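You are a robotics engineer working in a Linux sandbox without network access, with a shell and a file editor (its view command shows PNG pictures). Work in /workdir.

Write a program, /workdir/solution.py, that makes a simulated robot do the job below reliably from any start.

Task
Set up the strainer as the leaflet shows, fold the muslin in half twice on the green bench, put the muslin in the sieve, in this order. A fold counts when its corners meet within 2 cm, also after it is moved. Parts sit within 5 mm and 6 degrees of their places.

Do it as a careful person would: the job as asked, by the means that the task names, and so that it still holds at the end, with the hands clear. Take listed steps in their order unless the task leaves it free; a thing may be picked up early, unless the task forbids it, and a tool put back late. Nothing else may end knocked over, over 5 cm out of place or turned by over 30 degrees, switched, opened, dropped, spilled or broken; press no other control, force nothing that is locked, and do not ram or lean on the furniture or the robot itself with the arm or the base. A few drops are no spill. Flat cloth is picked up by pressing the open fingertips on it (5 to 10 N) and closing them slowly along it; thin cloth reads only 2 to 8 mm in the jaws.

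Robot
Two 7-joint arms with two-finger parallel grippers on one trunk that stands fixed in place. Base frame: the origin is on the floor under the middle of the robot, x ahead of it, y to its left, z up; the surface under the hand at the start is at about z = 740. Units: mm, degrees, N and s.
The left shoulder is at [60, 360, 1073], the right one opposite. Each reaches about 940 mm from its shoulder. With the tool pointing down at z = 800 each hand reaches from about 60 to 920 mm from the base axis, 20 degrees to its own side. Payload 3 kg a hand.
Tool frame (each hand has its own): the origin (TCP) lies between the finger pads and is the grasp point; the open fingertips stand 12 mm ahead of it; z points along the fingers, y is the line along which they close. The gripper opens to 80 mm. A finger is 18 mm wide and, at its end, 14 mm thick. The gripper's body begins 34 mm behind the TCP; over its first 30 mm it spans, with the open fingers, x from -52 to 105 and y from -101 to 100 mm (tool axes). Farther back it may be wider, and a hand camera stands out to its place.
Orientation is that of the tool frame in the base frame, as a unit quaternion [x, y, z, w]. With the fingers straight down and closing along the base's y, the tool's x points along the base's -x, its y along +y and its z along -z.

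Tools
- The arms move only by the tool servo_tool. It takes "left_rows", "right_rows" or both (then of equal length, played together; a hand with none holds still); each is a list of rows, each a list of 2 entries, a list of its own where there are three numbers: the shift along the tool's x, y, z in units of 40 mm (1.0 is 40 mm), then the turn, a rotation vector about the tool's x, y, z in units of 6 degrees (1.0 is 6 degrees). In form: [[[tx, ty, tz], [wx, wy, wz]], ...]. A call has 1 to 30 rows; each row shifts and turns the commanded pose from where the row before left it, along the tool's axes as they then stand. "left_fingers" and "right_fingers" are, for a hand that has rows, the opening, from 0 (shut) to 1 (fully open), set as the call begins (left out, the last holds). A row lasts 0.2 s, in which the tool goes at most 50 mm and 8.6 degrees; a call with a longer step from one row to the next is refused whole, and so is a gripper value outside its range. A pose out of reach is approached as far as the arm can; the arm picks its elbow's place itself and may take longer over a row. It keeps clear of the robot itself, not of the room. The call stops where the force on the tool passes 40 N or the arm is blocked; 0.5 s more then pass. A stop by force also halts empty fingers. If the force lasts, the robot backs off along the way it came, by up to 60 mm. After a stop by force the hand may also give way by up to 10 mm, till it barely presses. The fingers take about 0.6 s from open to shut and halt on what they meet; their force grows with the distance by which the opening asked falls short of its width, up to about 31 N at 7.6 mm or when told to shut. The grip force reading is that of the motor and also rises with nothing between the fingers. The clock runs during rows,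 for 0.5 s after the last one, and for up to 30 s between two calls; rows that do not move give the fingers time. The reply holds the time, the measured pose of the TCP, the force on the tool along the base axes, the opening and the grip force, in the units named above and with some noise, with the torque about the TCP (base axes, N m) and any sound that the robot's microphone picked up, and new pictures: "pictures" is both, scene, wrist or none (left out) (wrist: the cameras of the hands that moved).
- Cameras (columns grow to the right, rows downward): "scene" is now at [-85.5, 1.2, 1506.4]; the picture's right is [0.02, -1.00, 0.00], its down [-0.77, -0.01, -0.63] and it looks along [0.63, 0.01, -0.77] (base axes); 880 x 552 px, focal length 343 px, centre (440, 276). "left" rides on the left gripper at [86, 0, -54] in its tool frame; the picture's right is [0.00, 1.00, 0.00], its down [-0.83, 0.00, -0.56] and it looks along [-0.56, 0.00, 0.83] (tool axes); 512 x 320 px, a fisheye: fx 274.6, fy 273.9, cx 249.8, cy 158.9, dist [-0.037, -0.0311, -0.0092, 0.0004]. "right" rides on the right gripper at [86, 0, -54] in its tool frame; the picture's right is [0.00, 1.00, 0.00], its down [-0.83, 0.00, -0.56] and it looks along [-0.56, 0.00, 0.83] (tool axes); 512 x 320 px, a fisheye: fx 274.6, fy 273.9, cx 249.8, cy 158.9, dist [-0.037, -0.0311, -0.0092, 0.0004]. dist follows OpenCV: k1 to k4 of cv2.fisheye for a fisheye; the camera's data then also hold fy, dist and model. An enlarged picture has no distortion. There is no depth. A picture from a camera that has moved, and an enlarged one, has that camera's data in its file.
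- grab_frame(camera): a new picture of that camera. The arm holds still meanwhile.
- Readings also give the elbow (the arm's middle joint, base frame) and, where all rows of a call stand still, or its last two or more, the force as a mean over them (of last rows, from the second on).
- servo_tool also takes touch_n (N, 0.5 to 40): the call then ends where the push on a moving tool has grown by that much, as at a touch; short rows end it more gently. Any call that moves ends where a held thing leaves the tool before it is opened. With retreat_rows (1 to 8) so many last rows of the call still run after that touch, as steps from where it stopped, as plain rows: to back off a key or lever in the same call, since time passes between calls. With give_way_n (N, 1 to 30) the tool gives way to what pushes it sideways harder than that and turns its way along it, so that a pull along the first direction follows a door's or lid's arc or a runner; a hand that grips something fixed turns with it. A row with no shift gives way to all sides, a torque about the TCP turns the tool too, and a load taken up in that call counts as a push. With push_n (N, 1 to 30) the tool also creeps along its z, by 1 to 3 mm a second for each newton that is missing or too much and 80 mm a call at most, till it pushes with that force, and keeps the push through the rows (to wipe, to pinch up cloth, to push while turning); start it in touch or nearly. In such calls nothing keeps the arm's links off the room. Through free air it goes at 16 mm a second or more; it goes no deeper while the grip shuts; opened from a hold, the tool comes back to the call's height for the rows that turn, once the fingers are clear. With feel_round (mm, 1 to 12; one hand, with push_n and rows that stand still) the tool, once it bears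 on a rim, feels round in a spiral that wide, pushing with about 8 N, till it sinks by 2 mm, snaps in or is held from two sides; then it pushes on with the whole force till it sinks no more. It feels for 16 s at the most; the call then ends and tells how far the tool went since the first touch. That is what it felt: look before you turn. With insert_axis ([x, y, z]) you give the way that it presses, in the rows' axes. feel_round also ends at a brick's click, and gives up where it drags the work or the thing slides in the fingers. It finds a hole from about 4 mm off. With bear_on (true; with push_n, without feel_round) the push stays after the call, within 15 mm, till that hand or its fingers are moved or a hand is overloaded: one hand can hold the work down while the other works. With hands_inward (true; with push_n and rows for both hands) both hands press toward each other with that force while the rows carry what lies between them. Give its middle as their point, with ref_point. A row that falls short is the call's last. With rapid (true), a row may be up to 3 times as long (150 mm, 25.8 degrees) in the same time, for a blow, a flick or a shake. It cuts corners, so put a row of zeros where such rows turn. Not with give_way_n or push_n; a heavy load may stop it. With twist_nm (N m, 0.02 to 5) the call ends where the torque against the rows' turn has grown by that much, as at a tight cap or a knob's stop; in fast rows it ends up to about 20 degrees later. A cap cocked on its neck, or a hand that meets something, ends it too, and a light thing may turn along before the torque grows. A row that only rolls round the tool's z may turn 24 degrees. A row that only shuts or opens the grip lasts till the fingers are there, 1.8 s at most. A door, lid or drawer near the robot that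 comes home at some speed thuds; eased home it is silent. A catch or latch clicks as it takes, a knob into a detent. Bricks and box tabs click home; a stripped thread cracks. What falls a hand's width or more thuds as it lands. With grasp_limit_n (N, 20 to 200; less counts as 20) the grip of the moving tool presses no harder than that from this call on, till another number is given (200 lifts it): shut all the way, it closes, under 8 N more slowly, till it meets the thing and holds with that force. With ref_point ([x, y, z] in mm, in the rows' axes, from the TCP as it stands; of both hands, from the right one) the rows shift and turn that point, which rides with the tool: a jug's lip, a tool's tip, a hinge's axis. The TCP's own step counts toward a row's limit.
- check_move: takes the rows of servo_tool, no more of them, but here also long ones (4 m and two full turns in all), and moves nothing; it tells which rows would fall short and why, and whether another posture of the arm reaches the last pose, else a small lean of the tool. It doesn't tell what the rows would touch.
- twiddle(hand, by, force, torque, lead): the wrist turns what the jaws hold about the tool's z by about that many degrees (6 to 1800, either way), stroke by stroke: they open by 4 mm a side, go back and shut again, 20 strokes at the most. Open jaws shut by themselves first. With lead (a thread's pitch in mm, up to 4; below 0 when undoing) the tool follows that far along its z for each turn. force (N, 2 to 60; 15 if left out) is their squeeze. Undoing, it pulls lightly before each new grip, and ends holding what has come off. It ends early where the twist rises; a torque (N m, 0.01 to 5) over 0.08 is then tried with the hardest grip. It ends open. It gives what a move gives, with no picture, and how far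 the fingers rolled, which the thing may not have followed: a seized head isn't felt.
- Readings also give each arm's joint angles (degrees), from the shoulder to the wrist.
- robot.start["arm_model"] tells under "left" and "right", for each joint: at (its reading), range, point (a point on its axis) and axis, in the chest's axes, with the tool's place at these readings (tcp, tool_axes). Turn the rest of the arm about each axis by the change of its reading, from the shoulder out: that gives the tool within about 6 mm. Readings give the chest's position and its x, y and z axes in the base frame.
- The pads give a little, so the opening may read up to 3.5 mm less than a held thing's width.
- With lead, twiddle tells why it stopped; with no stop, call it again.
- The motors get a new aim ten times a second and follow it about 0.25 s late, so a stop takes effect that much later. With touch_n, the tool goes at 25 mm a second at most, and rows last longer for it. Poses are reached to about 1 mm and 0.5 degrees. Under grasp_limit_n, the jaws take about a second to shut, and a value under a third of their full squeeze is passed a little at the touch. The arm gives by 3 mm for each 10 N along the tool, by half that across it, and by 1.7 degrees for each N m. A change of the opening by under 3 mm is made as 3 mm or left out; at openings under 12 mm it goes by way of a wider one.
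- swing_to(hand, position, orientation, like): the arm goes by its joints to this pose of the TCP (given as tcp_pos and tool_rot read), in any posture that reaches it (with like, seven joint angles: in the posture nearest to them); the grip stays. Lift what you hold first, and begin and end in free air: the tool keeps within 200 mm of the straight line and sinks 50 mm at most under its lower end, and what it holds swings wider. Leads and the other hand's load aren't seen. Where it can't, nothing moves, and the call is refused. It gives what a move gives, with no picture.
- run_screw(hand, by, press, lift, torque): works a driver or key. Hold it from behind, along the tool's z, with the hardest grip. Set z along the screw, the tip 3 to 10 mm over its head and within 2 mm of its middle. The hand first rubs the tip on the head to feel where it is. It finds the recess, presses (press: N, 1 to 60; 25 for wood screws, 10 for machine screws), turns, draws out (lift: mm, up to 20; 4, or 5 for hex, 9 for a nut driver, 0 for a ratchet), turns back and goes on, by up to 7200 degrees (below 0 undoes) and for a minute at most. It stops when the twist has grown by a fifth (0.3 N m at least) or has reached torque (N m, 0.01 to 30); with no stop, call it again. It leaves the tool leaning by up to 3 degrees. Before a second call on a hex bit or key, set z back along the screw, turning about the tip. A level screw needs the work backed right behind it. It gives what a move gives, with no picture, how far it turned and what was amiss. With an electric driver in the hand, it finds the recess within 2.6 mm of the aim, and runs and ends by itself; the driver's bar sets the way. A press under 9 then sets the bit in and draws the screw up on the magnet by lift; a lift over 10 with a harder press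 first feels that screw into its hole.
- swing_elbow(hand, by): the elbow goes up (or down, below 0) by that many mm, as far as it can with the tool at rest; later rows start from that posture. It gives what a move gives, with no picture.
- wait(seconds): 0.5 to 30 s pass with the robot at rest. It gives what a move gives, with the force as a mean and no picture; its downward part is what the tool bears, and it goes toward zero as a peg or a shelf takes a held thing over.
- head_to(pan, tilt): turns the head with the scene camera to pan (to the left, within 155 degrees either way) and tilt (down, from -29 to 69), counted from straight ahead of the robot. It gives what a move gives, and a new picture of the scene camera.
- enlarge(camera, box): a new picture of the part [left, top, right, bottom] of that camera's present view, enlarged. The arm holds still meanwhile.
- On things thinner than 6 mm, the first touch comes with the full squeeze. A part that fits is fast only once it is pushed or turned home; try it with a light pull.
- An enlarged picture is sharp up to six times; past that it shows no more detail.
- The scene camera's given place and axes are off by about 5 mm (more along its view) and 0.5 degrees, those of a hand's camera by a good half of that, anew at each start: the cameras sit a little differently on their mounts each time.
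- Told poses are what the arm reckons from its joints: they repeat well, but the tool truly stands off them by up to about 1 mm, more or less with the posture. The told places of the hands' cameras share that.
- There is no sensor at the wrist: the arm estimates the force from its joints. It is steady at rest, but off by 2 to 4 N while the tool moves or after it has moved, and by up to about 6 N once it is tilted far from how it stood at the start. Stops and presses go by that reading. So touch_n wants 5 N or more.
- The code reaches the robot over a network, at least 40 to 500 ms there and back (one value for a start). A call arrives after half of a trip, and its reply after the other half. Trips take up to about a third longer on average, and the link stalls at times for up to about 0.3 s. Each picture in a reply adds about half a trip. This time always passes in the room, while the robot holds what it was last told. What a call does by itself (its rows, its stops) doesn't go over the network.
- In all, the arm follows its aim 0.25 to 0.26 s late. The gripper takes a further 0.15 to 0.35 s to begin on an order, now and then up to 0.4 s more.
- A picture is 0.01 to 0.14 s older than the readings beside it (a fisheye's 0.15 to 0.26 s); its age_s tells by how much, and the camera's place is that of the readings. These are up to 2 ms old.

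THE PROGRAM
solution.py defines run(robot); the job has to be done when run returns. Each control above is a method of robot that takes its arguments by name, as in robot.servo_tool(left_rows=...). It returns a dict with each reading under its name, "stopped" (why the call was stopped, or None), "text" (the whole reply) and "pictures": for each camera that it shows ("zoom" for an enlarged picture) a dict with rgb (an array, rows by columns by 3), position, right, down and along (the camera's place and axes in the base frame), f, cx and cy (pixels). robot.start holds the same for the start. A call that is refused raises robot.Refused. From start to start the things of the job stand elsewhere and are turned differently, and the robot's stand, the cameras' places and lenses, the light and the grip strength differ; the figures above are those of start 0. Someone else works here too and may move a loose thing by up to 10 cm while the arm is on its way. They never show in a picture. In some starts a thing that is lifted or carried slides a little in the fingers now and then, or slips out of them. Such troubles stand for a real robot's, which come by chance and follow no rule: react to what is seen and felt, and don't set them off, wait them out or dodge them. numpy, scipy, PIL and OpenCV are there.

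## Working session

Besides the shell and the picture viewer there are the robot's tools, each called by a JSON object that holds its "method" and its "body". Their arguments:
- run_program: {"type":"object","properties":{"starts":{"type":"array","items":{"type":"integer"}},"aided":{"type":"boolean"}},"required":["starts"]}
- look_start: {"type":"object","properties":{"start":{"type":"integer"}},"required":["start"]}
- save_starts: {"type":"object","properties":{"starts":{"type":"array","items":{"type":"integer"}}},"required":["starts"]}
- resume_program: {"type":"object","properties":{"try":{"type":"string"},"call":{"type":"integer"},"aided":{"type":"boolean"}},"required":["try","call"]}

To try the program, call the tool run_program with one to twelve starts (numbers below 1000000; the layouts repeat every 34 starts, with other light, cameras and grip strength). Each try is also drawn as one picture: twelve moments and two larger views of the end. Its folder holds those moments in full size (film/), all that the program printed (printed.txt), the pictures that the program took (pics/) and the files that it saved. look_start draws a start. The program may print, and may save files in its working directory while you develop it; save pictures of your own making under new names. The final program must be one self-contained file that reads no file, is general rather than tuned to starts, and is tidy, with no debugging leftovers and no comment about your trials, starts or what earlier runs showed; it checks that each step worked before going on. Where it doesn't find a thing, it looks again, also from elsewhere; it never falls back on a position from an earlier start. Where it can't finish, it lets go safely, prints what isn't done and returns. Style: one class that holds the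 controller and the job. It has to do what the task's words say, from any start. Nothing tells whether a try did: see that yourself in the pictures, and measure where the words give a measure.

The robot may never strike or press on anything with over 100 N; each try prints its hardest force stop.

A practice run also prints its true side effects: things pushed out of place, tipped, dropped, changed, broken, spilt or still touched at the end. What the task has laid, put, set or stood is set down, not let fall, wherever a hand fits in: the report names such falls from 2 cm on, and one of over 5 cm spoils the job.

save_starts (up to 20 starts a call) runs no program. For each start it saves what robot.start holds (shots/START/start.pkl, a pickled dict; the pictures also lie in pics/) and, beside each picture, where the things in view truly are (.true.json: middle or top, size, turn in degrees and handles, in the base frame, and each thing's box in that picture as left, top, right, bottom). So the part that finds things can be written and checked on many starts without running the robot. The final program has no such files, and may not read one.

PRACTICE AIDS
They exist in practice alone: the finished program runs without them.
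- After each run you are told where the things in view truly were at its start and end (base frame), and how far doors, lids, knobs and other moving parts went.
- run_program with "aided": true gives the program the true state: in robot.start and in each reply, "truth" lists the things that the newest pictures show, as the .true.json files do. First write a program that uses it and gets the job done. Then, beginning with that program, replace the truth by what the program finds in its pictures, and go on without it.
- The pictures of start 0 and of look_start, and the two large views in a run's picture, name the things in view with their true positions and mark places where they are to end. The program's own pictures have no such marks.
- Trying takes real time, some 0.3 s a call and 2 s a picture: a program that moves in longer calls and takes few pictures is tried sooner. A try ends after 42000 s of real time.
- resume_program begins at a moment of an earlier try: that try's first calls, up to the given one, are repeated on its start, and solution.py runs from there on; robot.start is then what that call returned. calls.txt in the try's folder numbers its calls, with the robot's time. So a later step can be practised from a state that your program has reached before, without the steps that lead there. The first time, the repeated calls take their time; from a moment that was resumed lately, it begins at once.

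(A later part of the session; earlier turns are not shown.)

{"method": "run_program", "body": {"starts": [1032,3066,3062,3018,3025,1043,1044,1046,1047,1048]}}

```text
start 1032: the program ran to its end; ended at 573 s after 285 calls; force stops 0; side effects: none; picture: runs/114_start1032/film.png
truly, at the start (base frame, mm): straining tub middle [716.0, -397.0, 777.0], turned 105.0 degrees; wooden bearer middle [519.0, 478.0, 759.0], turned 86.0 degrees; wooden bearer middle [440.0, 102.0, 759.0], turned -93.0 degrees; wooden bearer middle [458.0, -279.0, 759.0], turned -89.0 degrees; sieve middle [716.0, 393.0, 758.0], turned -89.0 degrees; muslin middle [617.0, 53.0, 750.0], its own corners [[467.0, 148.0, 741.0], [524.0, -86.0, 741.0], [734.0, -43.0, 741.0], [709.0, 202.0, 741.0]], 57% lying open; green bench top [720.0, 50.0, 740.0], turned -90.0 degrees; sieve top [716.0, 393.0, 744.0], turned -89.0 degrees; leaflet middle [895.0, -9.0, 873.0], turned -97.0 degrees
truly, at the end (base frame, mm): straining tub middle [716.0, -397.0, 777.0], turned 105.0 degrees; wooden bearer middle [643.0, -417.0, 814.0], turned 105.0 degrees; wooden bearer middle [716.0, -396.0, 814.0], turned -75.0 degrees; wooden bearer middle [789.0, -378.0, 814.0], turned -75.0 degrees; sieve middle [716.0, -397.0, 841.0], turned -75.0 degrees; muslin middle [740.0, -396.0, 831.0], its own corners [[831.0, -449.0, 828.0], [826.0, -450.0, 828.0], [827.0, -454.0, 829.0], [822.0, -450.0, 831.0]], 28% lying open; green bench top [720.0, 50.0, 740.0], turned -90.0 degrees; sieve top [716.0, -397.0, 827.0], turned 105.0 degrees

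start 3066: the program ran to its end; ended at 153 s after 112 calls; force stops 0; side effects: none; picture: runs/114_start3066/film.png
truly, at the start (base frame, mm): straining tub middle [636.0, -352.0, 777.0], turned 82.0 degrees; wooden bearer middle [385.0, 365.0, 759.0], turned 94.0 degrees; wooden bearer middle [385.0, -21.0, 759.0], turned -96.0 degrees; wooden bearer middle [432.0, -399.0, 759.0], turned 93.0 degrees; sieve middle [568.0, 367.0, 758.0], turned -92.0 degrees; muslin middle [550.0, 25.0, 740.0], its own corners [[362.0, 165.0, 741.0], [409.0, -151.0, 741.0], [729.0, -111.0, 741.0], [678.0, 208.0, 741.0]], 100% lying open; green bench top [670.0, 0.0, 740.0], turned -90.0 degrees; sieve top [568.0, 367.0, 744.0], turned -92.0 degrees; leaflet middle [873.0, 77.0, 873.0], turned -80.0 degrees
truly, at the end (base frame, mm): straining tub middle [636.0, -352.0, 777.0], turned 82.0 degrees; wooden bearer middle [710.0, -362.0, 814.0], turned 82.0 degrees; wooden bearer middle [636.0, -352.0, 814.0], turned -98.0 degrees; wooden bearer middle [486.0, -392.0, 749.0], turned 94.0 degrees; sieve middle [568.0, 367.0, 758.0], turned -92.0 degrees; muslin middle [550.0, 25.0, 740.0], its own corners [[362.0, 165.0, 741.0], [409.0, -151.0, 741.0], [729.0, -111.0, 741.0], [678.0, 208.0, 741.0]], 100% lying open; green bench top [670.0, 0.0, 740.0], turned -90.0 degrees; sieve top [568.0, 367.0, 744.0], turned -92.0 degrees

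start 3062: the program ran to its end; ended at 622 s after 270 calls; force stops 0; side effects: none; picture: runs/114_start3062/film.png
truly, at the start (base frame, mm): straining tub middle [615.0, -385.0, 777.0], turned -19.0 degrees; wooden bearer middle [444.0, 285.0, 759.0], turned 95.0 degrees; wooden bearer middle [385.0, -25.0, 759.0], turned -93.0 degrees; wooden bearer middle [391.0, -322.0, 759.0], turned -92.0 degrees; sieve middle [636.0, 266.0, 758.0], turned -85.0 degrees; muslin middle [579.0, -69.0, 740.0], its own corners [[400.0, 84.0, 741.0], [427.0, -238.0, 741.0], [750.0, -217.0, 741.0], [722.0, 105.0, 741.0]], 100% lying open; green bench top [670.0, -50.0, 740.0], turned -90.0 degrees; sieve top [636.0, 266.0, 744.0], turned -85.0 degrees; leaflet middle [887.0, -76.0, 873.0], turned -91.0 degrees
truly, at the end (base frame, mm): straining tub middle [615.0, -383.0, 777.0], turned -18.0 degrees; wooden bearer middle [592.0, -454.0, 814.0], turned -18.0 degrees; wooden bearer middle [616.0, -383.0, 814.0], turned 162.0 degrees; wooden bearer middle [639.0, -312.0, 814.0], turned -18.0 degrees; sieve middle [616.0, -384.0, 841.0], turned -18.0 degrees; muslin middle [621.0, -407.0, 831.0], its own corners [[655.0, -504.0, 830.0], [660.0, -500.0, 830.0], [660.0, -505.0, 829.0], [656.0, -502.0, 828.0]], 28% lying open; green bench top [670.0, -50.0, 740.0], turned -90.0 degrees; sieve top [616.0, -384.0, 827.0], turned -18.0 degrees

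start 3018: the program ran to its end; ended at 744 s after 378 calls; force stops 1, the hardest at 40 N; side effects: none; picture: runs/114_start3018/film.png
truly, at the start (base frame, mm): straining tub middle [731.0, -450.0, 777.0], turned 94.0 degrees; wooden bearer middle [499.0, 218.0, 759.0], turned -85.0 degrees; wooden bearer middle [479.0, -177.0, 759.0], turned -94.0 degrees; wooden bearer middle [503.0, -528.0, 759.0], turned -66.0 degrees; sieve middle [684.0, 188.0, 758.0], turned -95.0 degrees; muslin middle [667.0, -97.0, 750.0], its own corners [[517.0, -2.0, 741.0], [574.0, -236.0, 741.0], [784.0, -193.0, 741.0], [759.0, 52.0, 741.0]], 57% lying open; green bench top [770.0, -100.0, 740.0], turned -90.0 degrees; sieve top [684.0, 188.0, 744.0], turned -95.0 degrees
truly, at the end (base frame, mm): straining tub middle [741.0, -451.0, 777.0], turned 94.0 degrees; wooden bearer middle [741.0, -450.0, 814.0], turned -86.0 degrees; wooden bearer middle [816.0, -446.0, 814.0], turned -86.0 degrees; wooden bearer middle [667.0, -455.0, 814.0], turned -86.0 degrees; sieve middle [741.0, -450.0, 841.0], turned -86.0 degrees; muslin middle [759.0, -438.0, 831.0], its own corners [[838.0, -373.0, 830.0], [837.0, -370.0, 829.0], [840.0, -371.0, 828.0], [842.0, -375.0, 828.0]], 27% lying open; green bench top [770.0, -100.0, 740.0], turned -90.0 degrees; sieve top [741.0, -450.0, 827.0], turned 94.0 degrees

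start 3025: the program ran to its end; ended at 612 s after 269 calls; force stops 0; side effects: none; picture: runs/114_start3025/film.png
truly, at the start (base frame, mm): straining tub middle [746.0, -444.0, 777.0], turned 26.0 degrees; wooden bearer middle [594.0, 197.0, 759.0], turned -86.0 degrees; wooden bearer middle [533.0, -61.0, 759.0], turned 90.0 degrees; wooden bearer middle [551.0, -419.0, 759.0], turned -87.0 degrees; sieve middle [864.0, 338.0, 758.0], turned -107.0 degrees; muslin middle [717.0, -47.0, 750.0], its own corners [[567.0, 48.0, 741.0], [624.0, -186.0, 741.0], [834.0, -143.0, 741.0], [809.0, 102.0, 741.0]], 57% lying open; green bench top [820.0, -50.0, 740.0], turned -90.0 degrees; sieve top [864.0, 338.0, 744.0], turned -107.0 degrees
truly, at the end (base frame, mm): straining tub middle [746.0, -443.0, 777.0], turned 26.0 degrees; wooden bearer middle [745.0, -443.0, 814.0], turned -154.0 degrees; wooden bearer middle [778.0, -511.0, 814.0], turned 26.0 degrees; wooden bearer middle [713.0, -377.0, 814.0], turned 26.0 degrees; sieve middle [747.0, -444.0, 841.0], turned -153.0 degrees; muslin middle [738.0, -462.0, 831.0], its own corners [[692.0, -559.0, 832.0], [695.0, -554.0, 829.0], [689.0, -548.0, 829.0], [690.0, -546.0, 828.0]], 27% lying open; green bench top [820.0, -50.0, 740.0], turned -90.0 degrees; sieve top [747.0, -444.0, 827.0], turned 27.0 degrees

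start 1043: the program ran to its end; ended at 498 s after 235 calls; force stops 0; side effects: none; picture: runs/114_start1043/film.png
truly, at the start (base frame, mm): straining tub middle [598.0, -321.0, 777.0], turned -133.0 degrees; wooden bearer middle [439.0, 260.0, 759.0], turned -85.0 degrees; wooden bearer middle [363.0, -4.0, 759.0], turned -98.0 degrees; wooden bearer middle [392.0, -303.0, 759.0], turned -85.0 degrees; sieve middle [644.0, 392.0, 758.0], turned -151.0 degrees; muslin middle [567.0, 3.0, 750.0], its own corners [[417.0, 98.0, 741.0], [474.0, -137.0, 741.0], [684.0, -93.0, 741.0], [659.0, 152.0, 741.0]], 57% lying open; green bench top [670.0, 0.0, 740.0], turned -90.0 degrees; sieve top [644.0, 392.0, 744.0], turned -151.0 degrees
truly, at the end (base frame, mm): straining tub middle [599.0, -320.0, 777.0], turned -133.0 degrees; wooden bearer middle [598.0, -320.0, 814.0], turned -133.0 degrees; wooden bearer middle [653.0, -372.0, 814.0], turned -133.0 degrees; wooden bearer middle [544.0, -270.0, 814.0], turned 47.0 degrees; sieve middle [600.0, -321.0, 841.0], turned 137.0 degrees; muslin middle [601.0, -342.0, 831.0], its own corners [[584.0, -440.0, 834.0], [589.0, -442.0, 831.0], [586.0, -446.0, 831.0], [584.0, -446.0, 828.0]], 28% lying open; green bench top [670.0, 0.0, 740.0], turned -90.0 degrees; sieve top [600.0, -321.0, 827.0], turned -133.0 degrees

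start 1044: the program ran to its end; ended at 527 s after 270 calls; force stops 0; side effects: none; picture: runs/114_start1044/film.png
truly, at the start (base frame, mm): straining tub middle [708.0, -406.0, 777.0], turned -86.0 degrees; wooden bearer middle [479.0, 229.0, 759.0], turned -91.0 degrees; wooden bearer middle [479.0, -110.0, 759.0], turned 89.0 degrees; wooden bearer middle [490.0, -412.0, 759.0], turned -102.0 degrees; sieve middle [668.0, 233.0, 758.0], turned 25.0 degrees; muslin middle [667.0, -97.0, 750.0], its own corners [[517.0, -2.0, 741.0], [574.0, -236.0, 741.0], [784.0, -193.0, 741.0], [759.0, 52.0, 741.0]], 57% lying open; green bench top [770.0, -100.0, 740.0], turned -90.0 degrees; sieve top [668.0, 233.0, 744.0], turned 25.0 degrees
truly, at the end (base frame, mm): straining tub middle [707.0, -408.0, 777.0], turned -86.0 degrees; wooden bearer middle [632.0, -413.0, 814.0], turned -86.0 degrees; wooden bearer middle [781.0, -403.0, 814.0], turned 94.0 degrees; wooden bearer middle [707.0, -409.0, 814.0], turned -86.0 degrees; sieve middle [707.0, -408.0, 841.0], turned 4.0 degrees; muslin middle [731.0, -408.0, 830.0], its own corners [[809.0, -484.0, 828.0], [808.0, -483.0, 829.0], [806.0, -477.0, 830.0], [804.0, -469.0, 831.0]], 27% lying open; green bench top [770.0, -100.0, 740.0], turned -90.0 degrees; sieve top [707.0, -408.0, 827.0], turned -86.0 degrees

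start 1046: the program ran to its end; ended at 463 s after 239 calls; force stops 0; side effects: none; picture: runs/114_start1046/film.png
truly, at the start (base frame, mm): straining tub middle [731.0, -450.0, 777.0], turned 94.0 degrees; wooden bearer middle [499.0, 218.0, 759.0], turned -85.0 degrees; wooden bearer middle [479.0, -177.0, 759.0], turned -94.0 degrees; wooden bearer middle [503.0, -528.0, 759.0], turned -66.0 degrees; sieve middle [684.0, 188.0, 758.0], turned -95.0 degrees; muslin middle [667.0, -97.0, 750.0], its own corners [[517.0, -2.0, 741.0], [574.0, -236.0, 741.0], [784.0, -193.0, 741.0], [759.0, 52.0, 741.0]], 57% lying open; green bench top [770.0, -100.0, 740.0], turned -90.0 degrees; sieve top [684.0, 188.0, 744.0], turned -95.0 degrees
truly, at the end (base frame, mm): straining tub middle [730.0, -451.0, 777.0], turned 95.0 degrees; wooden bearer middle [655.0, -457.0, 814.0], turned -85.0 degrees; wooden bearer middle [805.0, -445.0, 814.0], turned -85.0 degrees; wooden bearer middle [730.0, -450.0, 814.0], turned 95.0 degrees; sieve middle [731.0, -451.0, 841.0], turned -85.0 degrees; muslin middle [748.0, -437.0, 832.0], its own corners [[822.0, -371.0, 831.0], [823.0, -366.0, 829.0], [829.0, -367.0, 828.0], [830.0, -370.0, 828.0]], 27% lying open; green bench top [770.0, -100.0, 740.0], turned -90.0 degrees; sieve top [731.0, -451.0, 827.0], turned 95.0 degrees

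start 1047: the program ran to its end; ended at 514 s after 251 calls; force stops 0; side effects: none; picture: runs/114_start1047/film.png
truly, at the start (base frame, mm): straining tub middle [618.0, -315.0, 777.0], turned -85.0 degrees; wooden bearer middle [360.0, 401.0, 759.0], turned -80.0 degrees; wooden bearer middle [375.0, 72.0, 759.0], turned 87.0 degrees; wooden bearer middle [448.0, -366.0, 759.0], turned -89.0 degrees; sieve middle [589.0, 417.0, 758.0], turned 179.0 degrees; muslin middle [567.0, 3.0, 750.0], its own corners [[417.0, 98.0, 741.0], [474.0, -137.0, 741.0], [684.0, -93.0, 741.0], [659.0, 152.0, 741.0]], 57% lying open; green bench top [670.0, 0.0, 740.0], turned -90.0 degrees; sieve top [589.0, 417.0, 744.0], turned 179.0 degrees; leaflet middle [875.0, -21.0, 873.0], turned -88.0 degrees
truly, at the end (base frame, mm): straining tub middle [618.0, -315.0, 777.0], turned -85.0 degrees; wooden bearer middle [618.0, -314.0, 814.0], turned -85.0 degrees; wooden bearer middle [693.0, -309.0, 814.0], turned 95.0 degrees; wooden bearer middle [544.0, -321.0, 814.0], turned -85.0 degrees; sieve middle [618.0, -315.0, 841.0], turned 95.0 degrees; muslin middle [601.0, -297.0, 831.0], its own corners [[535.0, -218.0, 830.0], [533.0, -220.0, 829.0], [534.0, -218.0, 828.0], [535.0, -216.0, 828.0]], 27% lying open; green bench top [670.0, 0.0, 740.0], turned -90.0 degrees; sieve top [618.0, -315.0, 827.0], turned -85.0 degrees

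start 1048: the program ran to its end; ended at 704 s after 353 calls; force stops 0; side effects: none; picture: runs/114_start1048/film.png
truly, at the start (base frame, mm): straining tub middle [748.0, -579.0, 777.0], turned -145.0 degrees; wooden bearer middle [394.0, 197.0, 759.0], turned 86.0 degrees; wooden bearer middle [400.0, -101.0, 759.0], turned 100.0 degrees; wooden bearer middle [416.0, -430.0, 759.0], turned 91.0 degrees; sieve middle [618.0, 165.0, 758.0], turned -174.0 degrees; muslin middle [617.0, -147.0, 750.0], its own corners [[467.0, -52.0, 741.0], [524.0, -286.0, 741.0], [734.0, -243.0, 741.0], [709.0, 2.0, 741.0]], 57% lying open; green bench top [720.0, -150.0, 740.0], turned -90.0 degrees; sieve top [618.0, 165.0, 744.0], turned -174.0 degrees
truly, at the end (base frame, mm): straining tub middle [747.0, -579.0, 777.0], turned -145.0 degrees; wooden bearer middle [746.0, -578.0, 814.0], turned 35.0 degrees; wooden bearer middle [789.0, -641.0, 814.0], turned 35.0 degrees; wooden bearer middle [703.0, -519.0, 814.0], turned -145.0 degrees; sieve middle [747.0, -580.0, 841.0], turned 125.0 degrees; muslin middle [776.0, -573.0, 831.0], its own corners [[880.0, -589.0, 828.0], [880.0, -594.0, 828.0], [879.0, -594.0, 829.0], [872.0, -596.0, 830.0]], 28% lying open; green bench top [720.0, -150.0, 740.0], turned -90.0 degrees; sieve top [747.0, -580.0, 827.0], turned -145.0 degrees
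```

```bash
cd /workdir && for s in 3066 3018 1048; do echo == $s; grep -Ev "survey|mounts" runs/114_start$s/log.txt | uniq -f2 | sed -E "s,; the commanded pose.*,," | cut -c1-170 | head -40; done
```

```text
== 3066
[15 26s] take r bearer 385 366 759 g -62 0 
[40 67s] take r bearer 431 -399 759 g -62 18 
[51 82s] STOP stopped in row 3 (right hand): the held thing left the tool
[51 84s] PRINT Setback: stopped in row 3 (right hand): the held thing left the tool
[54 88s] hunt [ 448. -395.  848.]
[60 102s]   found [568.4 367.5 739.9] [88.3  0.  -0. ] m0.98 TOPPLED [ 485.7 -392.1  749. ] [-86.1   0.    0. ] m0.91
[61 102s] take r bearer 385 -21 759 g -62 0 
[85 138s] PRINT Setback: no hand can get at the next part
[111 138s] PRINT Not done: set up the strainer; find the bench's edge; fold the muslin twice and put it in the sieve; see the muslin lie folded in the sieve
[112 138s] END
== 3018
[15 28s] take r bearer 478 -178 759 g -62 0 
[37 62s] take r bearer 502 -529 759 g -62 0 
[46 76s] STOP stopped in row 27 (right hand): the held thing left the tool
[46 82s] PRINT Setback: stopped in row 27 (right hand): the held thing left the tool
[50 92s] hunt [ 730. -451.  860.]
[56 107s]   found [682.9 187.  740.1] [84.8 -0.  -0. ] m0.98 TOPPLED [ 730.3 -452.3  817.9] [-85.5  -0.1  37.2] m0.97
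[57 107s] take r bearer 730 -452 818 g 40 0 [ 561. -281.]
[62 117s] PRINT Setback: the hand met something on its way to the bearer
[67 125s] take r bearer 730 -452 817 g 40 0 [ 561. -281.]
[72 135s] PRINT Setback: the hand met something on its way to the bearer
[76 141s] take r bearer 732 -452 819 g 40 0 [ 561. -281.]
[81 151s] PRINT Setback: the hand met something on its way to the bearer
[85 156s] take r bearer 732 -452 819 g -30 0 [ 561. -281.]
[90 166s] PRINT Setback: the hand met something on its way to the bearer
[94 172s] take r bearer 733 -453 820 g -30 0 [ 561. -281.]
[99 182s] PRINT Setback: the hand met something on its way to the bearer
[103 187s] take r bearer 733 -452 820 g -30 0 [ 561. -281.]
[108 198s] PRINT Setback: the hand met something on its way to the bearer
[113 205s] take r bearer 734 -452 821 g -30 0 [ 561. -281.]
[118 215s] PRINT Setback: the hand met something on its way to the bearer
[122 221s] take r bearer 733 -452 820 g 40 -12 [ 561. -281.]
[125 227s] STOP stopped in row 5 (right hand): the force on the tool passed its limit at 40 N (the readings are from after the stop); th
[125 229s] PRINT Setback: stopped in row 5 (right hand): the force on the tool passed its limit at 40 N (the readings are from after the stop)
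[129 235s] take r bearer 734 -452 821 g 40 12 [ 561. -281.]
[132 241s] EXTRA right hand out of reach, approached as far as the arm can row 4 (row 4: joint 6 at its end (1 is at the shoulder); short by 9.0 mm and 0.0 degrees)
[134 244s] PRINT Setback: the hand met something on its way to the bearer
[139 253s] take r bearer 735 -453 821 g 40 12 [ 561. -281.]
[142 258s] EXTRA right hand out of reach, approached as far as the arm can row 4 (row 4: joint 6 at its end (1 is at the shoulder); short by 5.0 mm and 0.0 degrees)
[144 262s] PRINT Setback: the hand met something on its way to the bearer
[149 271s] take r bearer 735 -450 822 g -75 12 [ 611. -281.]
[159 287s]   held [-1.2  0.   7.8] [-0.9 -0.2  0.4]
[163 293s]   held [-0.7  0.   8. ] [-1.3  0.4  0.4]
[170 304s] take r bearer 498 218 759 g -62 0 
[193 344s] tip up right [ 480.5 -306.2  756.4] 1
[206 379s] hunt [ 612. -281.  749.]
[212 394s]   found [682.9 187.  740.1] [84.8 -0.  -0. ] m0.99 [ 611.5 -250.7  759. ] [ 1. -0. -0.] m0.98
[213 394s] take r bearer 611 -251 759 g -75 0 
[238 434s] take r sieve 683 187 740 g 0 0 
[268 490s] front 410.3 396.0
[271 495s] cloth [[514,-6],[573,-238],[789,-197],[754,49]] a0.53 m62 s21 
== 1048
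[15 28s] take r bearer 400 -101 759 g -62 0 
[24 42s] STOP stopped in row 5 (right hand): the held thing left the tool
[24 44s] PRINT Setback: stopped in row 5 (right hand): the held thing left the tool
[27 50s] hunt [ 462. -180.  812.]
[33 64s]   found [618.3 164.2 740. ] [6.1 0.  0. ] m0.98 [ 425.8 -135.   759. ] [-83.6  -0.    0. ] m0.97
[34 64s] take r bearer 426 -135 759 g -62 0 
[50 90s]   rub 2.0 [-0.3 -0.2  6.6] [ 0.2  1.6 -0.4]
[63 111s] take r bearer 416 -430 759 g -62 0 
[72 124s] STOP stopped in row 1 (right hand): the held thing left the tool
[72 125s] PRINT Setback: stopped in row 1 (right hand): the held thing left the tool
[75 130s] hunt [ 415. -430.  786.]
[81 143s]   found [618.3 164.2 740. ] [6.1 0.  0. ] m0.98 [ 416.8 -429.3  759. ] [-89.1   0.    0. ] m0.98
[82 143s] take r bearer 394 198 759 g -62 0 
[107 184s] take r bearer 417 -429 759 g -62 0 
[121 210s]   rub 2.0 [ 0.8 -1.5  5. ] [-0.1 -2.4 -0.1]
[135 232s] take r sieve 618 164 740 g 0 0 
[139 243s] PRINT Setback: the sieve is not where it was seen
[142 250s] hunt [618. 164. 740.]
[148 264s]   found [642.1 253.4 740. ] [ 5.8 -0.  -0. ] m0.98 [ 703.1 -518.3  814. ] [35.1  0.  -0. ] m0.95
[152 264s] take l sieve 642 253 740 g 0 0 [638. 246.]
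[172 299s] take r sieve 638 246 740 g 0 0 
[201 352s] front 359.8 348.0
[204 357s] cloth [[465,-56],[525,-286],[740,-246],[705,1]] a0.53 m62 s20 
[216 384s] cloth [[375,196],[351,-114],[662,-151],[690,160]] a0.94 m12 s12 
[229 406s] cloth [[382,188],[386,-121],[699,-115],[696,198]] a0.93 m10 s9 
[242 430s] cloth [[387,196],[381,-119],[696,-128],[702,187]] a0.94 m7 s8 
[251 455s]   jaws [8.1, 2.4]
[251 455s] PRINT Setback: the muslin is not in the jaws as it should be
[257 467s] cloth [[382,180],[382,-113],[692,-130],[696,184]] a0.91 m18 s20 
[270 491s] cloth [[384,193],[380,-119],[696,-125],[700,192]] a0.94 m7 s10 
[279 516s]   jaws [2.4, 2.1]
[288 540s] cloth [[358,114],[338,-42],[654,-45],[672,114]] a0.48 m14 s7 
[302 574s]   jaws [2.1]
[308 589s] cloth [[534,120],[508,-35],[658,-46],[678,110]] a0.24 m13 s10 
[324 632s] cloth [[350,34],[328,-114],[484,-140],[516,12]] a0.26 m7 s8 
[324 632s]   overhang 28
[338 662s]   jaws [3.3]
[350 698s] inspect 12
[352 703s] PRINT The job is done.
[353 703s] END
```

```bash
cd /workdir && cat src/30_strainer.py
```

```text
    # ------------------------------------------------------------ setting up the strainer

    def seats(self, shape):
        """Where parts of this shape belong on the tub; x runs along the bearers."""
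        if shape is SIEVE:
            return [self.tub["pose"] @ frame([0, 0, NOTCH_FLOOR + BAR])]
        return [self.tub["pose"] @ frame([0, y, NOTCH_FLOOR + BAR / 2]) for y in NOTCHES]

    def effort(self, hand, tool):
        """How awkward a grip is for the arm; one that has been tried before counts as worse."""
        tips = fingertips(30)
        repeats = sum(np.allclose(place(tool, tips), place(old, tips), atol=10) for old in self.grips_tried)
        return abs(wrist_turn(hand, tool)) / 200 + stretch_of(hand, tool) / 400 + 4 * repeats ** 2

    def takings(self, thing, pose, hard, soft):
        """The ways in which a hand can get at a part that lies at this pose."""
        shape = thing["shape"]
        tips = fingertips(shape["width"] + 14)
        for hand, same, grip in product(HANDS, symmetries(shape), shape["grips"]):
            tool = pose @ same @ grip["come"]
            if (tool[2, 2] < -0.45 and in_reach(hand, tool) and headroom(hard, place(tool, BODY)) > 3
                    and headroom(hard, place(tool, tips)) > 0):
                on_cloth = headroom(soft, place(tool, tips)) < 0
                yield dict(grip, hand=hand, same=same, thing=thing, tool=tool,
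                           cost=grip["cost"] + 4 * on_cloth + self.effort(hand, tool))

    def tippings(self, thing, pose, heights, limit=HOPELESS):
        """The ways to stand a toppled bearer up where it lies, best first."""
        plans, points = [], np.vstack([BODY, fingertips(32)])
        if thing["shape"] is TOPPLED and pose[2, 2] > 0.995 and pose[2, 3] < TOPPLED["rest"] + 3:
            for hand, same, side in product(HANDS, symmetries(TOPPLED), (1, -1)):
                path = [pose @ same @ tool for tool in tipping(side)[::8]]
                if all(in_reach(hand, tool) and headroom(heights, place(tool, points)) > -1 for tool in path):
                    room = min(span(wrist(tool), shoulder(arm)) for tool in path for arm in HANDS)
                    cost = self.effort(hand, path[0]) + max(350 - room, 0) / 10
                    plans.append({"hand": hand, "same": same, "thing": thing, "side": side, "cost": cost,
                                  "come": tipping(side)[0], "tool": path[0], "end": path[-1]})
        return cheapest(plans, limit)

    def fittings(self, takings):
        """Of these ways to take a part, those after which the same hand can seat it, best first."""
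        plans = []
        for taking in takings:
            hand, shape = taking["hand"], taking["thing"]["shape"]
            if not taking["exact"] or taking["cost"] > HOPELESS:
                continue
            taken = [bearer for bearer in self.bearers if shape is BEARER and "seat" in bearer]
            free = [seat for seat in self.seats(shape) if all(off_by(b, seat) > 20 for b in taken)]
            seat = max(free, key=lambda seat: span(seat[:3, 3], (0, 0)))
            for goal in (seat, seat @ frame(0, turn(UP * 180))):
                tool = leaned_in(hand, goal @ taking["hold"], 5, REACH)
                if in_reach(hand, tool, REACH + 10):
                    cost = (taking["cost"] + abs(wrist_turn(hand, tool)) / 200 + stretch_of(hand, tool) / 200
                            + 20 * self.tall_map[map_cells(place(tool, BODY))].mean() ** 0.3)
                    plans.append(dict(taking, cost=cost, end=tool, seat=relative(self.tub["pose"], goal)))
        return cheapest(plans)

    def relays(self, thing):
        """Ways to bring a part to a near free spot where one hand can stand it up, or take and seat it."""
        shape, pose = thing["shape"], thing["pose"]
        hard, soft = self.heights(4, thing, cloth=False), self.heights(16, thing)
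        roomy = self.heights(16, thing, cloth=False)
        takings = cheapest(self.takings(thing, pose, hard, soft))
        points = ground_grid(self.area[0] + 40, self.area[1] - 140, 25, shape["rest"]).reshape(-1, 3)
        points = sorted(points if takings else [], key=lambda point: span(point, pose[:3, 3]))
        for point, yaw in product(points, (90, 0)):
            spot = frame(point, turn(UP * yaw))
            foot = place(spot, shape["underside"])
            if headroom(soft, foot) < -1 or (foot[:, :2] < self.area[0] + 20).any():
                continue
            easy = (taking for taking in self.takings(thing, spot, roomy, soft)
                    if taking["cost"] < EASY and in_reach(taking["hand"], taking["tool"], REACH - 20))
            if not (self.tippings(thing, spot, soft, EASY) if shape is TOPPLED else self.fittings(easy)):
                continue
            plans = []
            for taking, same in product(takings, symmetries(shape)):
                hand, tool = taking["hand"], spot @ same @ taking["hold"]
                if in_reach(hand, tool) and headroom(roomy, place(tool, BODY)) > 3:
                    turned = abs(wrist_turn(hand, tool) - wrist_turn(hand, taking["tool"]))
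                    plans.append(dict(taking, cost=taking["cost"] + turned / 100, end=tool, spot=spot @ same))
            yield from cheapest(plans)

    def options(self, loose):
        """Lists of plans for the loose parts, the most direct first; what lies on the tub goes first."""
        loose = [thing for thing in loose if thing["pose"][2, 3] > thing["shape"]["rest"] + 12
                 or span(thing["pose"][:3, 3], self.tub["pose"][:3, 3]) < 100] or loose
        yield self.fittings(taking for thing in loose for taking in self.takings(
            thing, thing["pose"], self.heights(4, thing, cloth=False), self.heights(16, thing)))
        for thing in loose:
            yield self.tippings(thing, thing["pose"], self.heights(4, thing))
        yield from map(self.relays, loose)

    def first_feasible(self, plans):
        for plan in islice(plans, 25):
            tool, end = plan["tool"], plan["end"]
            stations = [shifted(tool, UP * 130), tool @ frame([0, 0, -38]), tool,
                        shifted(tool, UP * 100), shifted(end, UP * 100), end]
            if self.can_follow(plan["hand"], stations):
                return plan
        return None

    def see_again(self, hand, thing):
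        """The part's pose as this hand's camera shows it, unless it has been moved meanwhile."""
        seen, view = dict(thing), self.look(hand)
        fit([view], [seen], self.things(thing))
        likeness = seen["match"] * filled(view, seen, self.things(thing) + view["hand"])
        if likeness < 0.6 or span(seen["pose"][:3, 3], thing["pose"][:3, 3]) > 8:
            thing["lost"] = True
            raise RuntimeError(f"the {thing['shape']['name']} is not where it was seen")
        return seen["pose"]

    def reach_for(self, plan):
        """Look at the part once more from above and bring the open fingers round it."""
        self.grips_tried.append(plan["tool"])
        hand, thing = plan["hand"], plan["thing"]
        shape = thing["shape"]
        thing["pose"] = thing["pose"] @ plan["same"]
        self.park([other for other in HANDS if other != hand])
        self.travel({hand: shifted(thing["pose"] @ plan["come"], UP * 130)}, opening=60, settle=2)
        thing["pose"] = self.see_again(hand, thing)
        tool = thing["pose"] @ plan["come"]
        self.move({hand: tool @ frame([0, 0, -38])}, opening=shape["width"] + 14, step=30, settle=1)
        self.see_again(hand, thing)
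        if self.move({hand: tool}, touch_n=9):
            raise RuntimeError(f"the hand met something on its way to the {shape['name']}")

    def tip_up(self, plan):
        hand, thing = plan["hand"], plan["thing"]
        self.reach_for(plan)
        self.set_fingers([hand], 0)
        thing["lost"] = True
        try:
            self.move({hand: [thing["pose"] @ tool for tool in tipping(plan["side"])]}, settle=1)
        finally:
            self.release(hand, BAR)

    def take(self, plan):
        """Grip the part and draw it clear."""
        hand, thing = plan["hand"], plan["thing"]
        self.reach_for(plan)
        shape, tool = thing["shape"], self.pose(hand)
        held = np.linalg.inv(plan["hold"])
        held[[0, 2], 3] = relative(tool, thing["pose"])[[0, 2], 3]
        thing.pop("seat", None)
        self.load = dict(plan, origin=thing["pose"], held=held, bias=np.eye(4))
        if plan["roll"]:
            self.set_fingers([hand], shape["width"] + 2)
            self.shift([hand], UP * 1.5)
        self.set_fingers([hand], 0)
        self.see_load()
        bias = relative(self.load["held"], held)
        if shape is BEARER and np.abs(bias[:3, 3]).max() < 4:
            self.load.update(held=held, bias=bias)
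        foot = place(thing["pose"], shape["underside"])
        if ndimage.binary_dilation(self.cloth_map, iterations=6)[map_cells(foot)].any():
            cloth = MAP[self.cloth_map].mean(0)
            away = unit(level(tool[:3, 1] * (tool[:3, 1] @ (thing["pose"][:3, 3] - cloth)), 0))
            hard = self.heights(4, thing, cloth=False)
            points = np.vstack([foot, place(tool, BODY), place(tool, fingertips(shape["width"]))])
            slide = UP * 4
            while span(slide, (0, 0)) < 50 and headroom(hard, points + slide + 10 * away) > 0:
                slide = slide + 10 * away
            self.move({hand: [shifted(tool, UP * 4), shifted(tool, slide)]}, step=12)
        self.shift([hand], UP * 25, step=15)

    def feel_load(self):
        hand, thing = self.load["hand"], self.load["thing"]
        if abs(self.opening(hand) - thing["shape"]["width"]) > 4:
            raise RuntimeError(f"the {thing['shape']['name']} is not square in the jaws")
        thing["pose"] = self.pose(hand) @ self.load["held"]

    def see_load(self, with_tub=False):
        """Measure how the part sits in the jaws, and where the tub is if enough of it shows.

        The bias is what this close view got wrong when the part had just been gripped.
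        """
        self.feel_load()
        hand, thing = self.load["hand"], self.load["thing"]
        seen = part(thing["shape"], thing["pose"] @ np.linalg.inv(self.load["bias"]), HELD)
        tub = dict(self.tub)
        views = [self.look(hand)]
        if thing["shape"] is SIEVE or not self.load["exact"]:
            views.append(self.zoom_on(thing["pose"][:3, 3], 190))
        fit(views, [seen, tub], self.things(thing, self.tub))
        if seen["match"] < 0.3:
            raise RuntimeError(f"the {thing['shape']['name']} is not seen in the jaws")
        if with_tub and thing["shape"] is SIEVE:
            rest_at(BENCH + self.load["seat"][2, 3], views, seen, self.things(thing))
        thing["pose"] = seen["pose"] @ self.load["bias"]
        self.load["held"] = relative(self.pose(hand), thing["pose"])
        if with_tub and tub["match"] > 0.4:
            self.tub["pose"] = tub["pose"]
        elif with_tub and tub["sighted"] > 25:
            raise RuntimeError("the tub is not where it was seen")

    def tool_for(self, goal, above):
        """The tool's pose that holds the load this far above a goal."""
        tool = shifted(goal, UP * above) @ np.linalg.inv(self.load["held"])
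        return leaned_in(self.load["hand"], tool, 5, REACH)

    def carry(self, goal, above):
        hand, thing = self.load["hand"], self.load["thing"]
        load = place(self.load["held"], thing["shape"]["underside"])
        path = self.route(hand, self.tool_for(goal, above), self.heights(12, thing), load, margin=22)
        self.move({hand: path}, settle=2)

    def release(self, hand, width):
        self.set_fingers([hand], width + 14)
        self.load = None
        clear = self.pose(hand) @ frame([0, 0, -40])
        self.move({hand: [clear, leaned_in(hand, shifted(clear, UP * 100))]}, step=30, settle=2)

    def set_down(self, goal):
        hand, thing = self.load["hand"], self.load["thing"]
        self.carry(goal, 25)
        self.see_load()
        self.move({hand: [self.tool_for(goal, 25), self.tool_for(goal, 8)]}, step=15)
        self.move({hand: self.tool_for(goal, -3)}, touch_n=6, step=3)
        thing["pose"] = goal
        self.release(hand, thing["shape"]["width"])

    def lower_onto(self, goal):
        """Line the load up just over its seat and lower it till it touches."""
        hand = self.load["hand"]
        hover = self.tool_for(goal, 22)
        ends = place(self.load["held"], [(-120, 0, 0), (120, 0, 0)])
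        for _ in range(3):
            self.move({hand: hover}, step=15)
            if np.abs(place(hover, ends) - place(self.pose(hand), ends))[:, :2].max() < 0.7:
                break
        path = [self.tool_for(goal, z) for z in (18, 15, 12, 11, 10, 9, 8, 7, 6, 4, 2, 0.5, -0.5)]
        if self.move({hand: path}, touch_n=5, settle=1):
            self.set_fingers([hand], 0, rows=1)

    def rub_in(self, goal, size):
        """Slide the load to and fro under a light push, then let it drop home and grip it again."""
        hand, width = self.load["hand"], self.load["thing"]["shape"]["width"]
        off = relative(goal, self.load["thing"]["pose"])
        square = goal @ np.linalg.inv(frame(level(off[:3, 3], 0), turn(UP * bearing(off[:3, 0]))))
        middle = square @ relative(goal, self.pose(hand))
        path = [shifted(middle, goal[:3, :3] @ [0.8 * size * np.sin(phase), size * np.sin(2 * phase), 0])
                for phase in np.linspace(0, 2 * np.pi, 25)]
        self.move({hand: path}, push_n=5)
        self.set_fingers([hand], width + 4, rows=2)
        self.set_fingers([hand], 0, rows=3)

    def seat(self):
        hand, thing, seat = self.load["hand"], self.load["thing"], self.load["seat"]
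        self.carry(self.tub["pose"] @ seat, 45)
        self.see_load(with_tub=True)
        self.lower_onto(self.tub["pose"] @ seat)
        for size in (2.0, 2.6, 3.4, 4.5):
            self.see_load(with_tub=True)
            goal = self.tub["pose"] @ seat
            if thing["shape"] is SIEVE and off_by(thing, goal) > size:
                self.lower_onto(goal)
            elif off_by(thing, goal) > 5:
                self.rub_in(goal, size)
            else:
                break
        self.release(hand, thing["shape"]["width"])
        self.confirm_seat(hand, thing, seat)

    def confirm_seat(self, hand, thing, seat):
        """Look from above, from the side and from the head whether the part sits on its seat."""
        views, tool = [self.look(hand)], self.pose(hand)
        aside = level(tool[:3, 1], 0) * np.copysign(120, tool[:3, 1] @ (PARKED[hand] - tool)[:3, 3])
        self.travel({hand: leaned_in(hand, shifted(tool, aside + UP * 40))}, settle=2)
        views.append(self.look(hand))
        self.park()
        views.append(self.zoom_on(self.tub["pose"][:3, 3], 190))
        seen = part(thing["shape"], thing["pose"], FREE)
        fit(views, [seen, self.tub], self.things(thing, self.tub))
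        rest_at(BENCH + seat[2, 3], views, seen, self.things(thing))
        thing["pose"] = seen["pose"]
        if seen["match"] > 0.55 and off_by(thing, self.tub["pose"] @ seat) < thing["shape"]["play"]:
            thing["seat"] = seat

    def build_step(self):
        """Make the next move toward the finished strainer. Tells whether it already stands."""
        self.survey()
        loose = [bearer for bearer in self.bearers if "seat" not in bearer]
        if not loose and "seat" in self.sieve:
            return True
        covers = [other for thing in loose for other in self.things(self.tub, thing)
                  if lies_under(thing, other)]
        if loose and span(self.sieve["pose"][:3, 3], self.tub["pose"][:3, 3]) < 200:
            covers = [self.sieve]
        if covers:
            options = [self.relays(max(covers, key=lambda thing: thing["pose"][2, 3]))]
        else:
            options = self.options(loose or [self.sieve])
        plan = next(filter(None, map(self.first_feasible, options)), None)
        if plan is None:
            raise RuntimeError("no hand can get at the next part")
        if "side" in plan:
            self.tip_up(plan)
        elif "seat" in plan:
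            self.take(plan)
            self.seat()
        else:
            self.take(plan)
            self.set_down(plan["spot"])
        return False
```

```bash
cd /workdir && sed -n 1,225p src/10_head.py
```

```text
"""Set up the strainer, fold the muslin in half twice and lay it in the sieve.

Lengths are in mm and angles in degrees; poses are 4 x 4 matrices in the base frame.
"""
from contextlib import suppress
from functools import partial
from itertools import chain, cycle, islice, product

import cv2
import numpy as np
from scipy import ndimage
from scipy.spatial.transform import Rotation

HANDS = ("left", "right")
SIDE = {"left": 1, "right": -1}
BENCH = 740.0
AHEAD, LEFT, UP = np.eye(3)
TIP = 12.0                       # from the TCP to the fingertips
STILL = [[0, 0, 0], [0, 0, 0]]

# Colours, and their tints (log R/G, log B/G) counted from the tint of the bench.
GREEN, CREAM, WOOD, OTHER, UNSEEN = range(5)
TINTS = np.float32([[0, 0], [0.30, 0.06], [0.27, 0.2], [0.47, -0.17], [-0.3, 0.5]])
TINT_COLOURS = np.uint8([GREEN, CREAM, CREAM, WOOD, OTHER])

NOTCHES = (-75.0, 0.0, 75.0)
RIM = 75.0                       # height of the tub
BAR = 18.0                       # width and height of a bearer's bar
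BLOCK = 38.0                     # height of its end blocks
BEVEL = 0.35                     # wooden edges are rounded
NOTCH_FLOOR = 65.0
MESH = 4.0                       # from the sieve's foot to its mesh
CLOTH = 323.0                    # side of the muslin
OPEN, STRIP, PACKET = (CLOTH, CLOTH), (CLOTH, CLOTH / 2), (CLOTH / 2, CLOTH / 2)
LAYER = 0.75                     # the least that each of its layers reads in the jaws
OVERHANG = 22.0                  # by which it is laid over the bench's edge to be gripped
END_GRIP = 54.0                  # from the doubled muslin's corners to where it is folded over
CORNER_GRIP = 30.0               # from the folded muslin's corners to where it is carried
HANG = 37.0                      # roll of the hand at which it then hangs flat
SQUARE = np.array([[-1, 1, 0], [-1, -1, 0], [1, -1, 0], [1, 1, 0]]) / 2


# ---------------------------------------------------------------- geometry

def unit(vector):
    vector = np.asarray(vector, float)
    return vector / np.maximum(np.linalg.norm(vector, axis=-1, keepdims=True), 1e-9)


def heading(angle):
    return np.array([np.cos(np.radians(angle)), np.sin(np.radians(angle)), 0.0])


def bearing(vector):
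    return np.degrees(np.arctan2(vector[1], vector[0]))


def wrap(angle, period=360):
    return (angle + period / 2) % period - period / 2


def level(point, z=BENCH):
    return np.array([point[0], point[1], z], float)


def span(a, b):
    """Distance between two points as seen from above."""
    return float(np.hypot(a[0] - b[0], a[1] - b[1]))


def turn(vector):
    return Rotation.from_rotvec(vector, degrees=True).as_matrix()


def turn_vector(matrix):
    return Rotation.from_matrix(matrix[:3, :3]).as_rotvec(degrees=True)


def frame(position, axes=np.eye(3)):
    pose = np.eye(4)
    pose[:3, :3], pose[:3, 3] = axes, position
    return pose


def shifted(pose, by):
    return frame(pose[:3, 3] + by, pose[:3, :3])


def at_height(pose, z):
    return frame(level(pose[:3, 3], z), pose[:3, :3])


def place(pose, points):
    return np.asarray(points, float) @ pose[:3, :3].T + pose[:3, 3]


def relative(base, pose):
    return np.linalg.inv(base) @ pose


def between(a, b, share):
    axes = a[:3, :3] @ turn(turn_vector(relative(a, b)) * share)
    return frame(a[:3, 3] + (b[:3, 3] - a[:3, 3]) * share, axes)


def rows_through(poses):
    return [[(change[:3, 3] / 40).tolist(), (turn_vector(change) / 6).tolist()]
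            for change in map(relative, poses, poses[1:])]


def tool_pose(position, yaw=0.0, lean=(0, 0, 0)):
    """Fingers down, camera behind the heading yaw, wrist tipped toward lean by its length."""
    return frame(position, turn(np.cross(UP, lean)) @ turn(UP * yaw) @ np.diag([-1.0, 1, -1]))


def tool_yaw(pose):
    return bearing(np.cross(pose[:3, 1], UP) - pose[:3, 0])


def shoulder(hand):
    return np.array([60.0, 360.0 * SIDE[hand], 1073.0])


def lattice(xs, ys, zs, pitch=12):
    axes = [np.linspace(a, b, int(np.ceil(abs(b - a) / pitch)) + 1) for a, b in (xs, ys, zs)]
    return np.array(list(product(*axes)))


def first_hits(origin, rays, boxes):
    """Distance along each ray to each box, infinite where it misses."""
    with np.errstate(divide="ignore", invalid="ignore"):
        ends = (boxes - origin) / rays[:, None, None]
    enter, leave = ends.min(2).max(2), ends.max(2).min(2)
    return np.where((enter < leave) & (enter > 0), enter, np.inf)


# ---------------------------------------------------------------- shapes of the parts

def corners_of(boxes):
    """Boxes given as (x0, x1, y0, y1, z0, z1), as pairs of a low and a high corner."""
    return np.sort(np.reshape(np.array(boxes, float), (-1, 3, 2))).transpose(0, 2, 1)


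def solid(name, colour, boxes, lining=()):
    """A union of boxes with points along its convex edges; a pale lining only hides things."""
    tones = np.array([colour] * len(boxes) + [CREAM] * len(lining))
    boxes = corners_of(boxes)
    edges = []
    for box, axis, i, j in product(boxes, range(3), (0, 1), (0, 1)):
        u, v = (axis + 1) % 3, (axis + 2) % 3
        count = int(np.ptp(box[:, axis]) / 7) + 3
        for share in (np.arange(count) + 0.5) / count:
            point = box[0] + share * (box[1] - box[0])
            point[u], point[v] = box[i, u], box[j, v]
            edges.append((point, np.eye(3)[u] * (2 * i - 1), np.eye(3)[v] * (2 * j - 1)))
    edges = np.array(edges)
    for a, b in ((1, 1), (1, -1), (-1, 1)):
        probe = (edges[:, 0] + 0.2 * (a * edges[:, 1] + b * edges[:, 2]))[:, None]
        edges = edges[~((probe >= boxes[:, 0]) & (probe <= boxes[:, 1])).all(2).any(1)]
    if colour == WOOD:
        edges[:, 0] -= BEVEL * (edges[:, 1] + edges[:, 2])
    low, high = boxes[:, 0].min(0), boxes[:, 1].max(0)
    return {"name": name, "colour": colour, "boxes": np.vstack([boxes, corners_of(lining)]),
            "tones": tones, "edges": edges, "rest": BENCH - low[2], "period": 90,
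            "underside": lattice((low[0], high[0]), (low[1], high[1]), (low[2], low[2]))}


def cheapest(plans, limit=np.inf):
    return sorted((plan for plan in plans if plan["cost"] < limit), key=lambda plan: plan["cost"])


def grips_at(spots, rolls):
    """Ways to grip a part, the best first: the tool in the part's frame as it comes and as it holds.

    Jaws that come rolled, to keep clear of something, turn the part square to them as they shut.
    Only grips marked exact are good for fitting the part.
    """
    grips = []
    for (spot, cost, exact), (roll, rise) in product(spots, rolls):
        back = frame([0, 0, -rise])
        grips.append({"come": tool_pose(spot, 0, (0, roll, 0)) @ back, "hold": tool_pose(spot) @ back,
                      "cost": cost + abs(roll) / 8 + rise / 8, "exact": exact, "roll": roll})
    return cheapest(grips)


def tub_shape(half=120.0, wall=4.0, notch=20.0):
    cuts = [-half] + [y + s * notch / 2 for y in NOTCHES for s in (-1, 1)] + [half]
    boxes = [(-half, half, -half, half, 0, wall)]
    for s in (-1, 1):
        across = (s * (half - wall), s * half)
        boxes += [(-half, half, *across, 0, RIM), (*across, -half, half, 0, NOTCH_FLOOR)]
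        boxes += [(*across, a, b, NOTCH_FLOOR, RIM) for a, b in zip(cuts[::2], cuts[1::2])]
    return solid("tub", CREAM, boxes)


def bearer_shape(wide, high, half=139.5):
    bar = (-BAR / 2, BAR / 2)
    blocks = [(s * (half - BAR), s * half, -wide / 2, wide / 2, -high / 2, high / 2) for s in (-1, 1)]
    standing = high > wide
    spots = [((-x, 0, 0), abs(x - 62) / 40, standing and x in (62, 75))
             for x in (62, 75, 30, 0, 100, -40, -80)]
    spots += [((x, 0, 14 if standing else 0), 4, False) for x in (-130, 130)]
    if standing:
        rolls = [(0, 0), (0, 4), (12, 4), (-12, 4), (18, 4), (-18, 4), (24, 6), (-24, 6)]
    else:
        rolls = [(0, 6), (12, 10), (-12, 10)]
    return dict(solid("bearer", WOOD, [(BAR - half, half - BAR, *bar, *bar)] + blocks),
                period=180, width=BAR, play=4.8 if standing else 0, grips=grips_at(spots, rolls))


def sieve_shape(half=118.0, wall=9.0, height=36.0):
    boxes = []
    for s in (-1, 1):
        across = (s * (half - wall), s * half)
        boxes += [(-half, half, *across, 0, height), (*across, -half, half, 0, height)]
    mesh = (wall - half, half - wall, wall - half, half - wall, 0, MESH)
    spots = [((x, s * (half - wall / 2), 21), abs(x) / 15, x == 0) for x in (0, 50, -50) for s in (1, -1)]
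    return dict(solid("sieve", WOOD, boxes, [mesh]), width=wall, play=3.4, grips=grips_at(spots, [(0, 0)]))


def hand_shape(opening):
    """What the fingers hide from their own camera."""
    boxes = []
    for s in (-1, 1):
        boxes += [(-12, 12, s * (opening / 2 - 1), s * (opening / 2 + 22), -40, TIP + 3),
```

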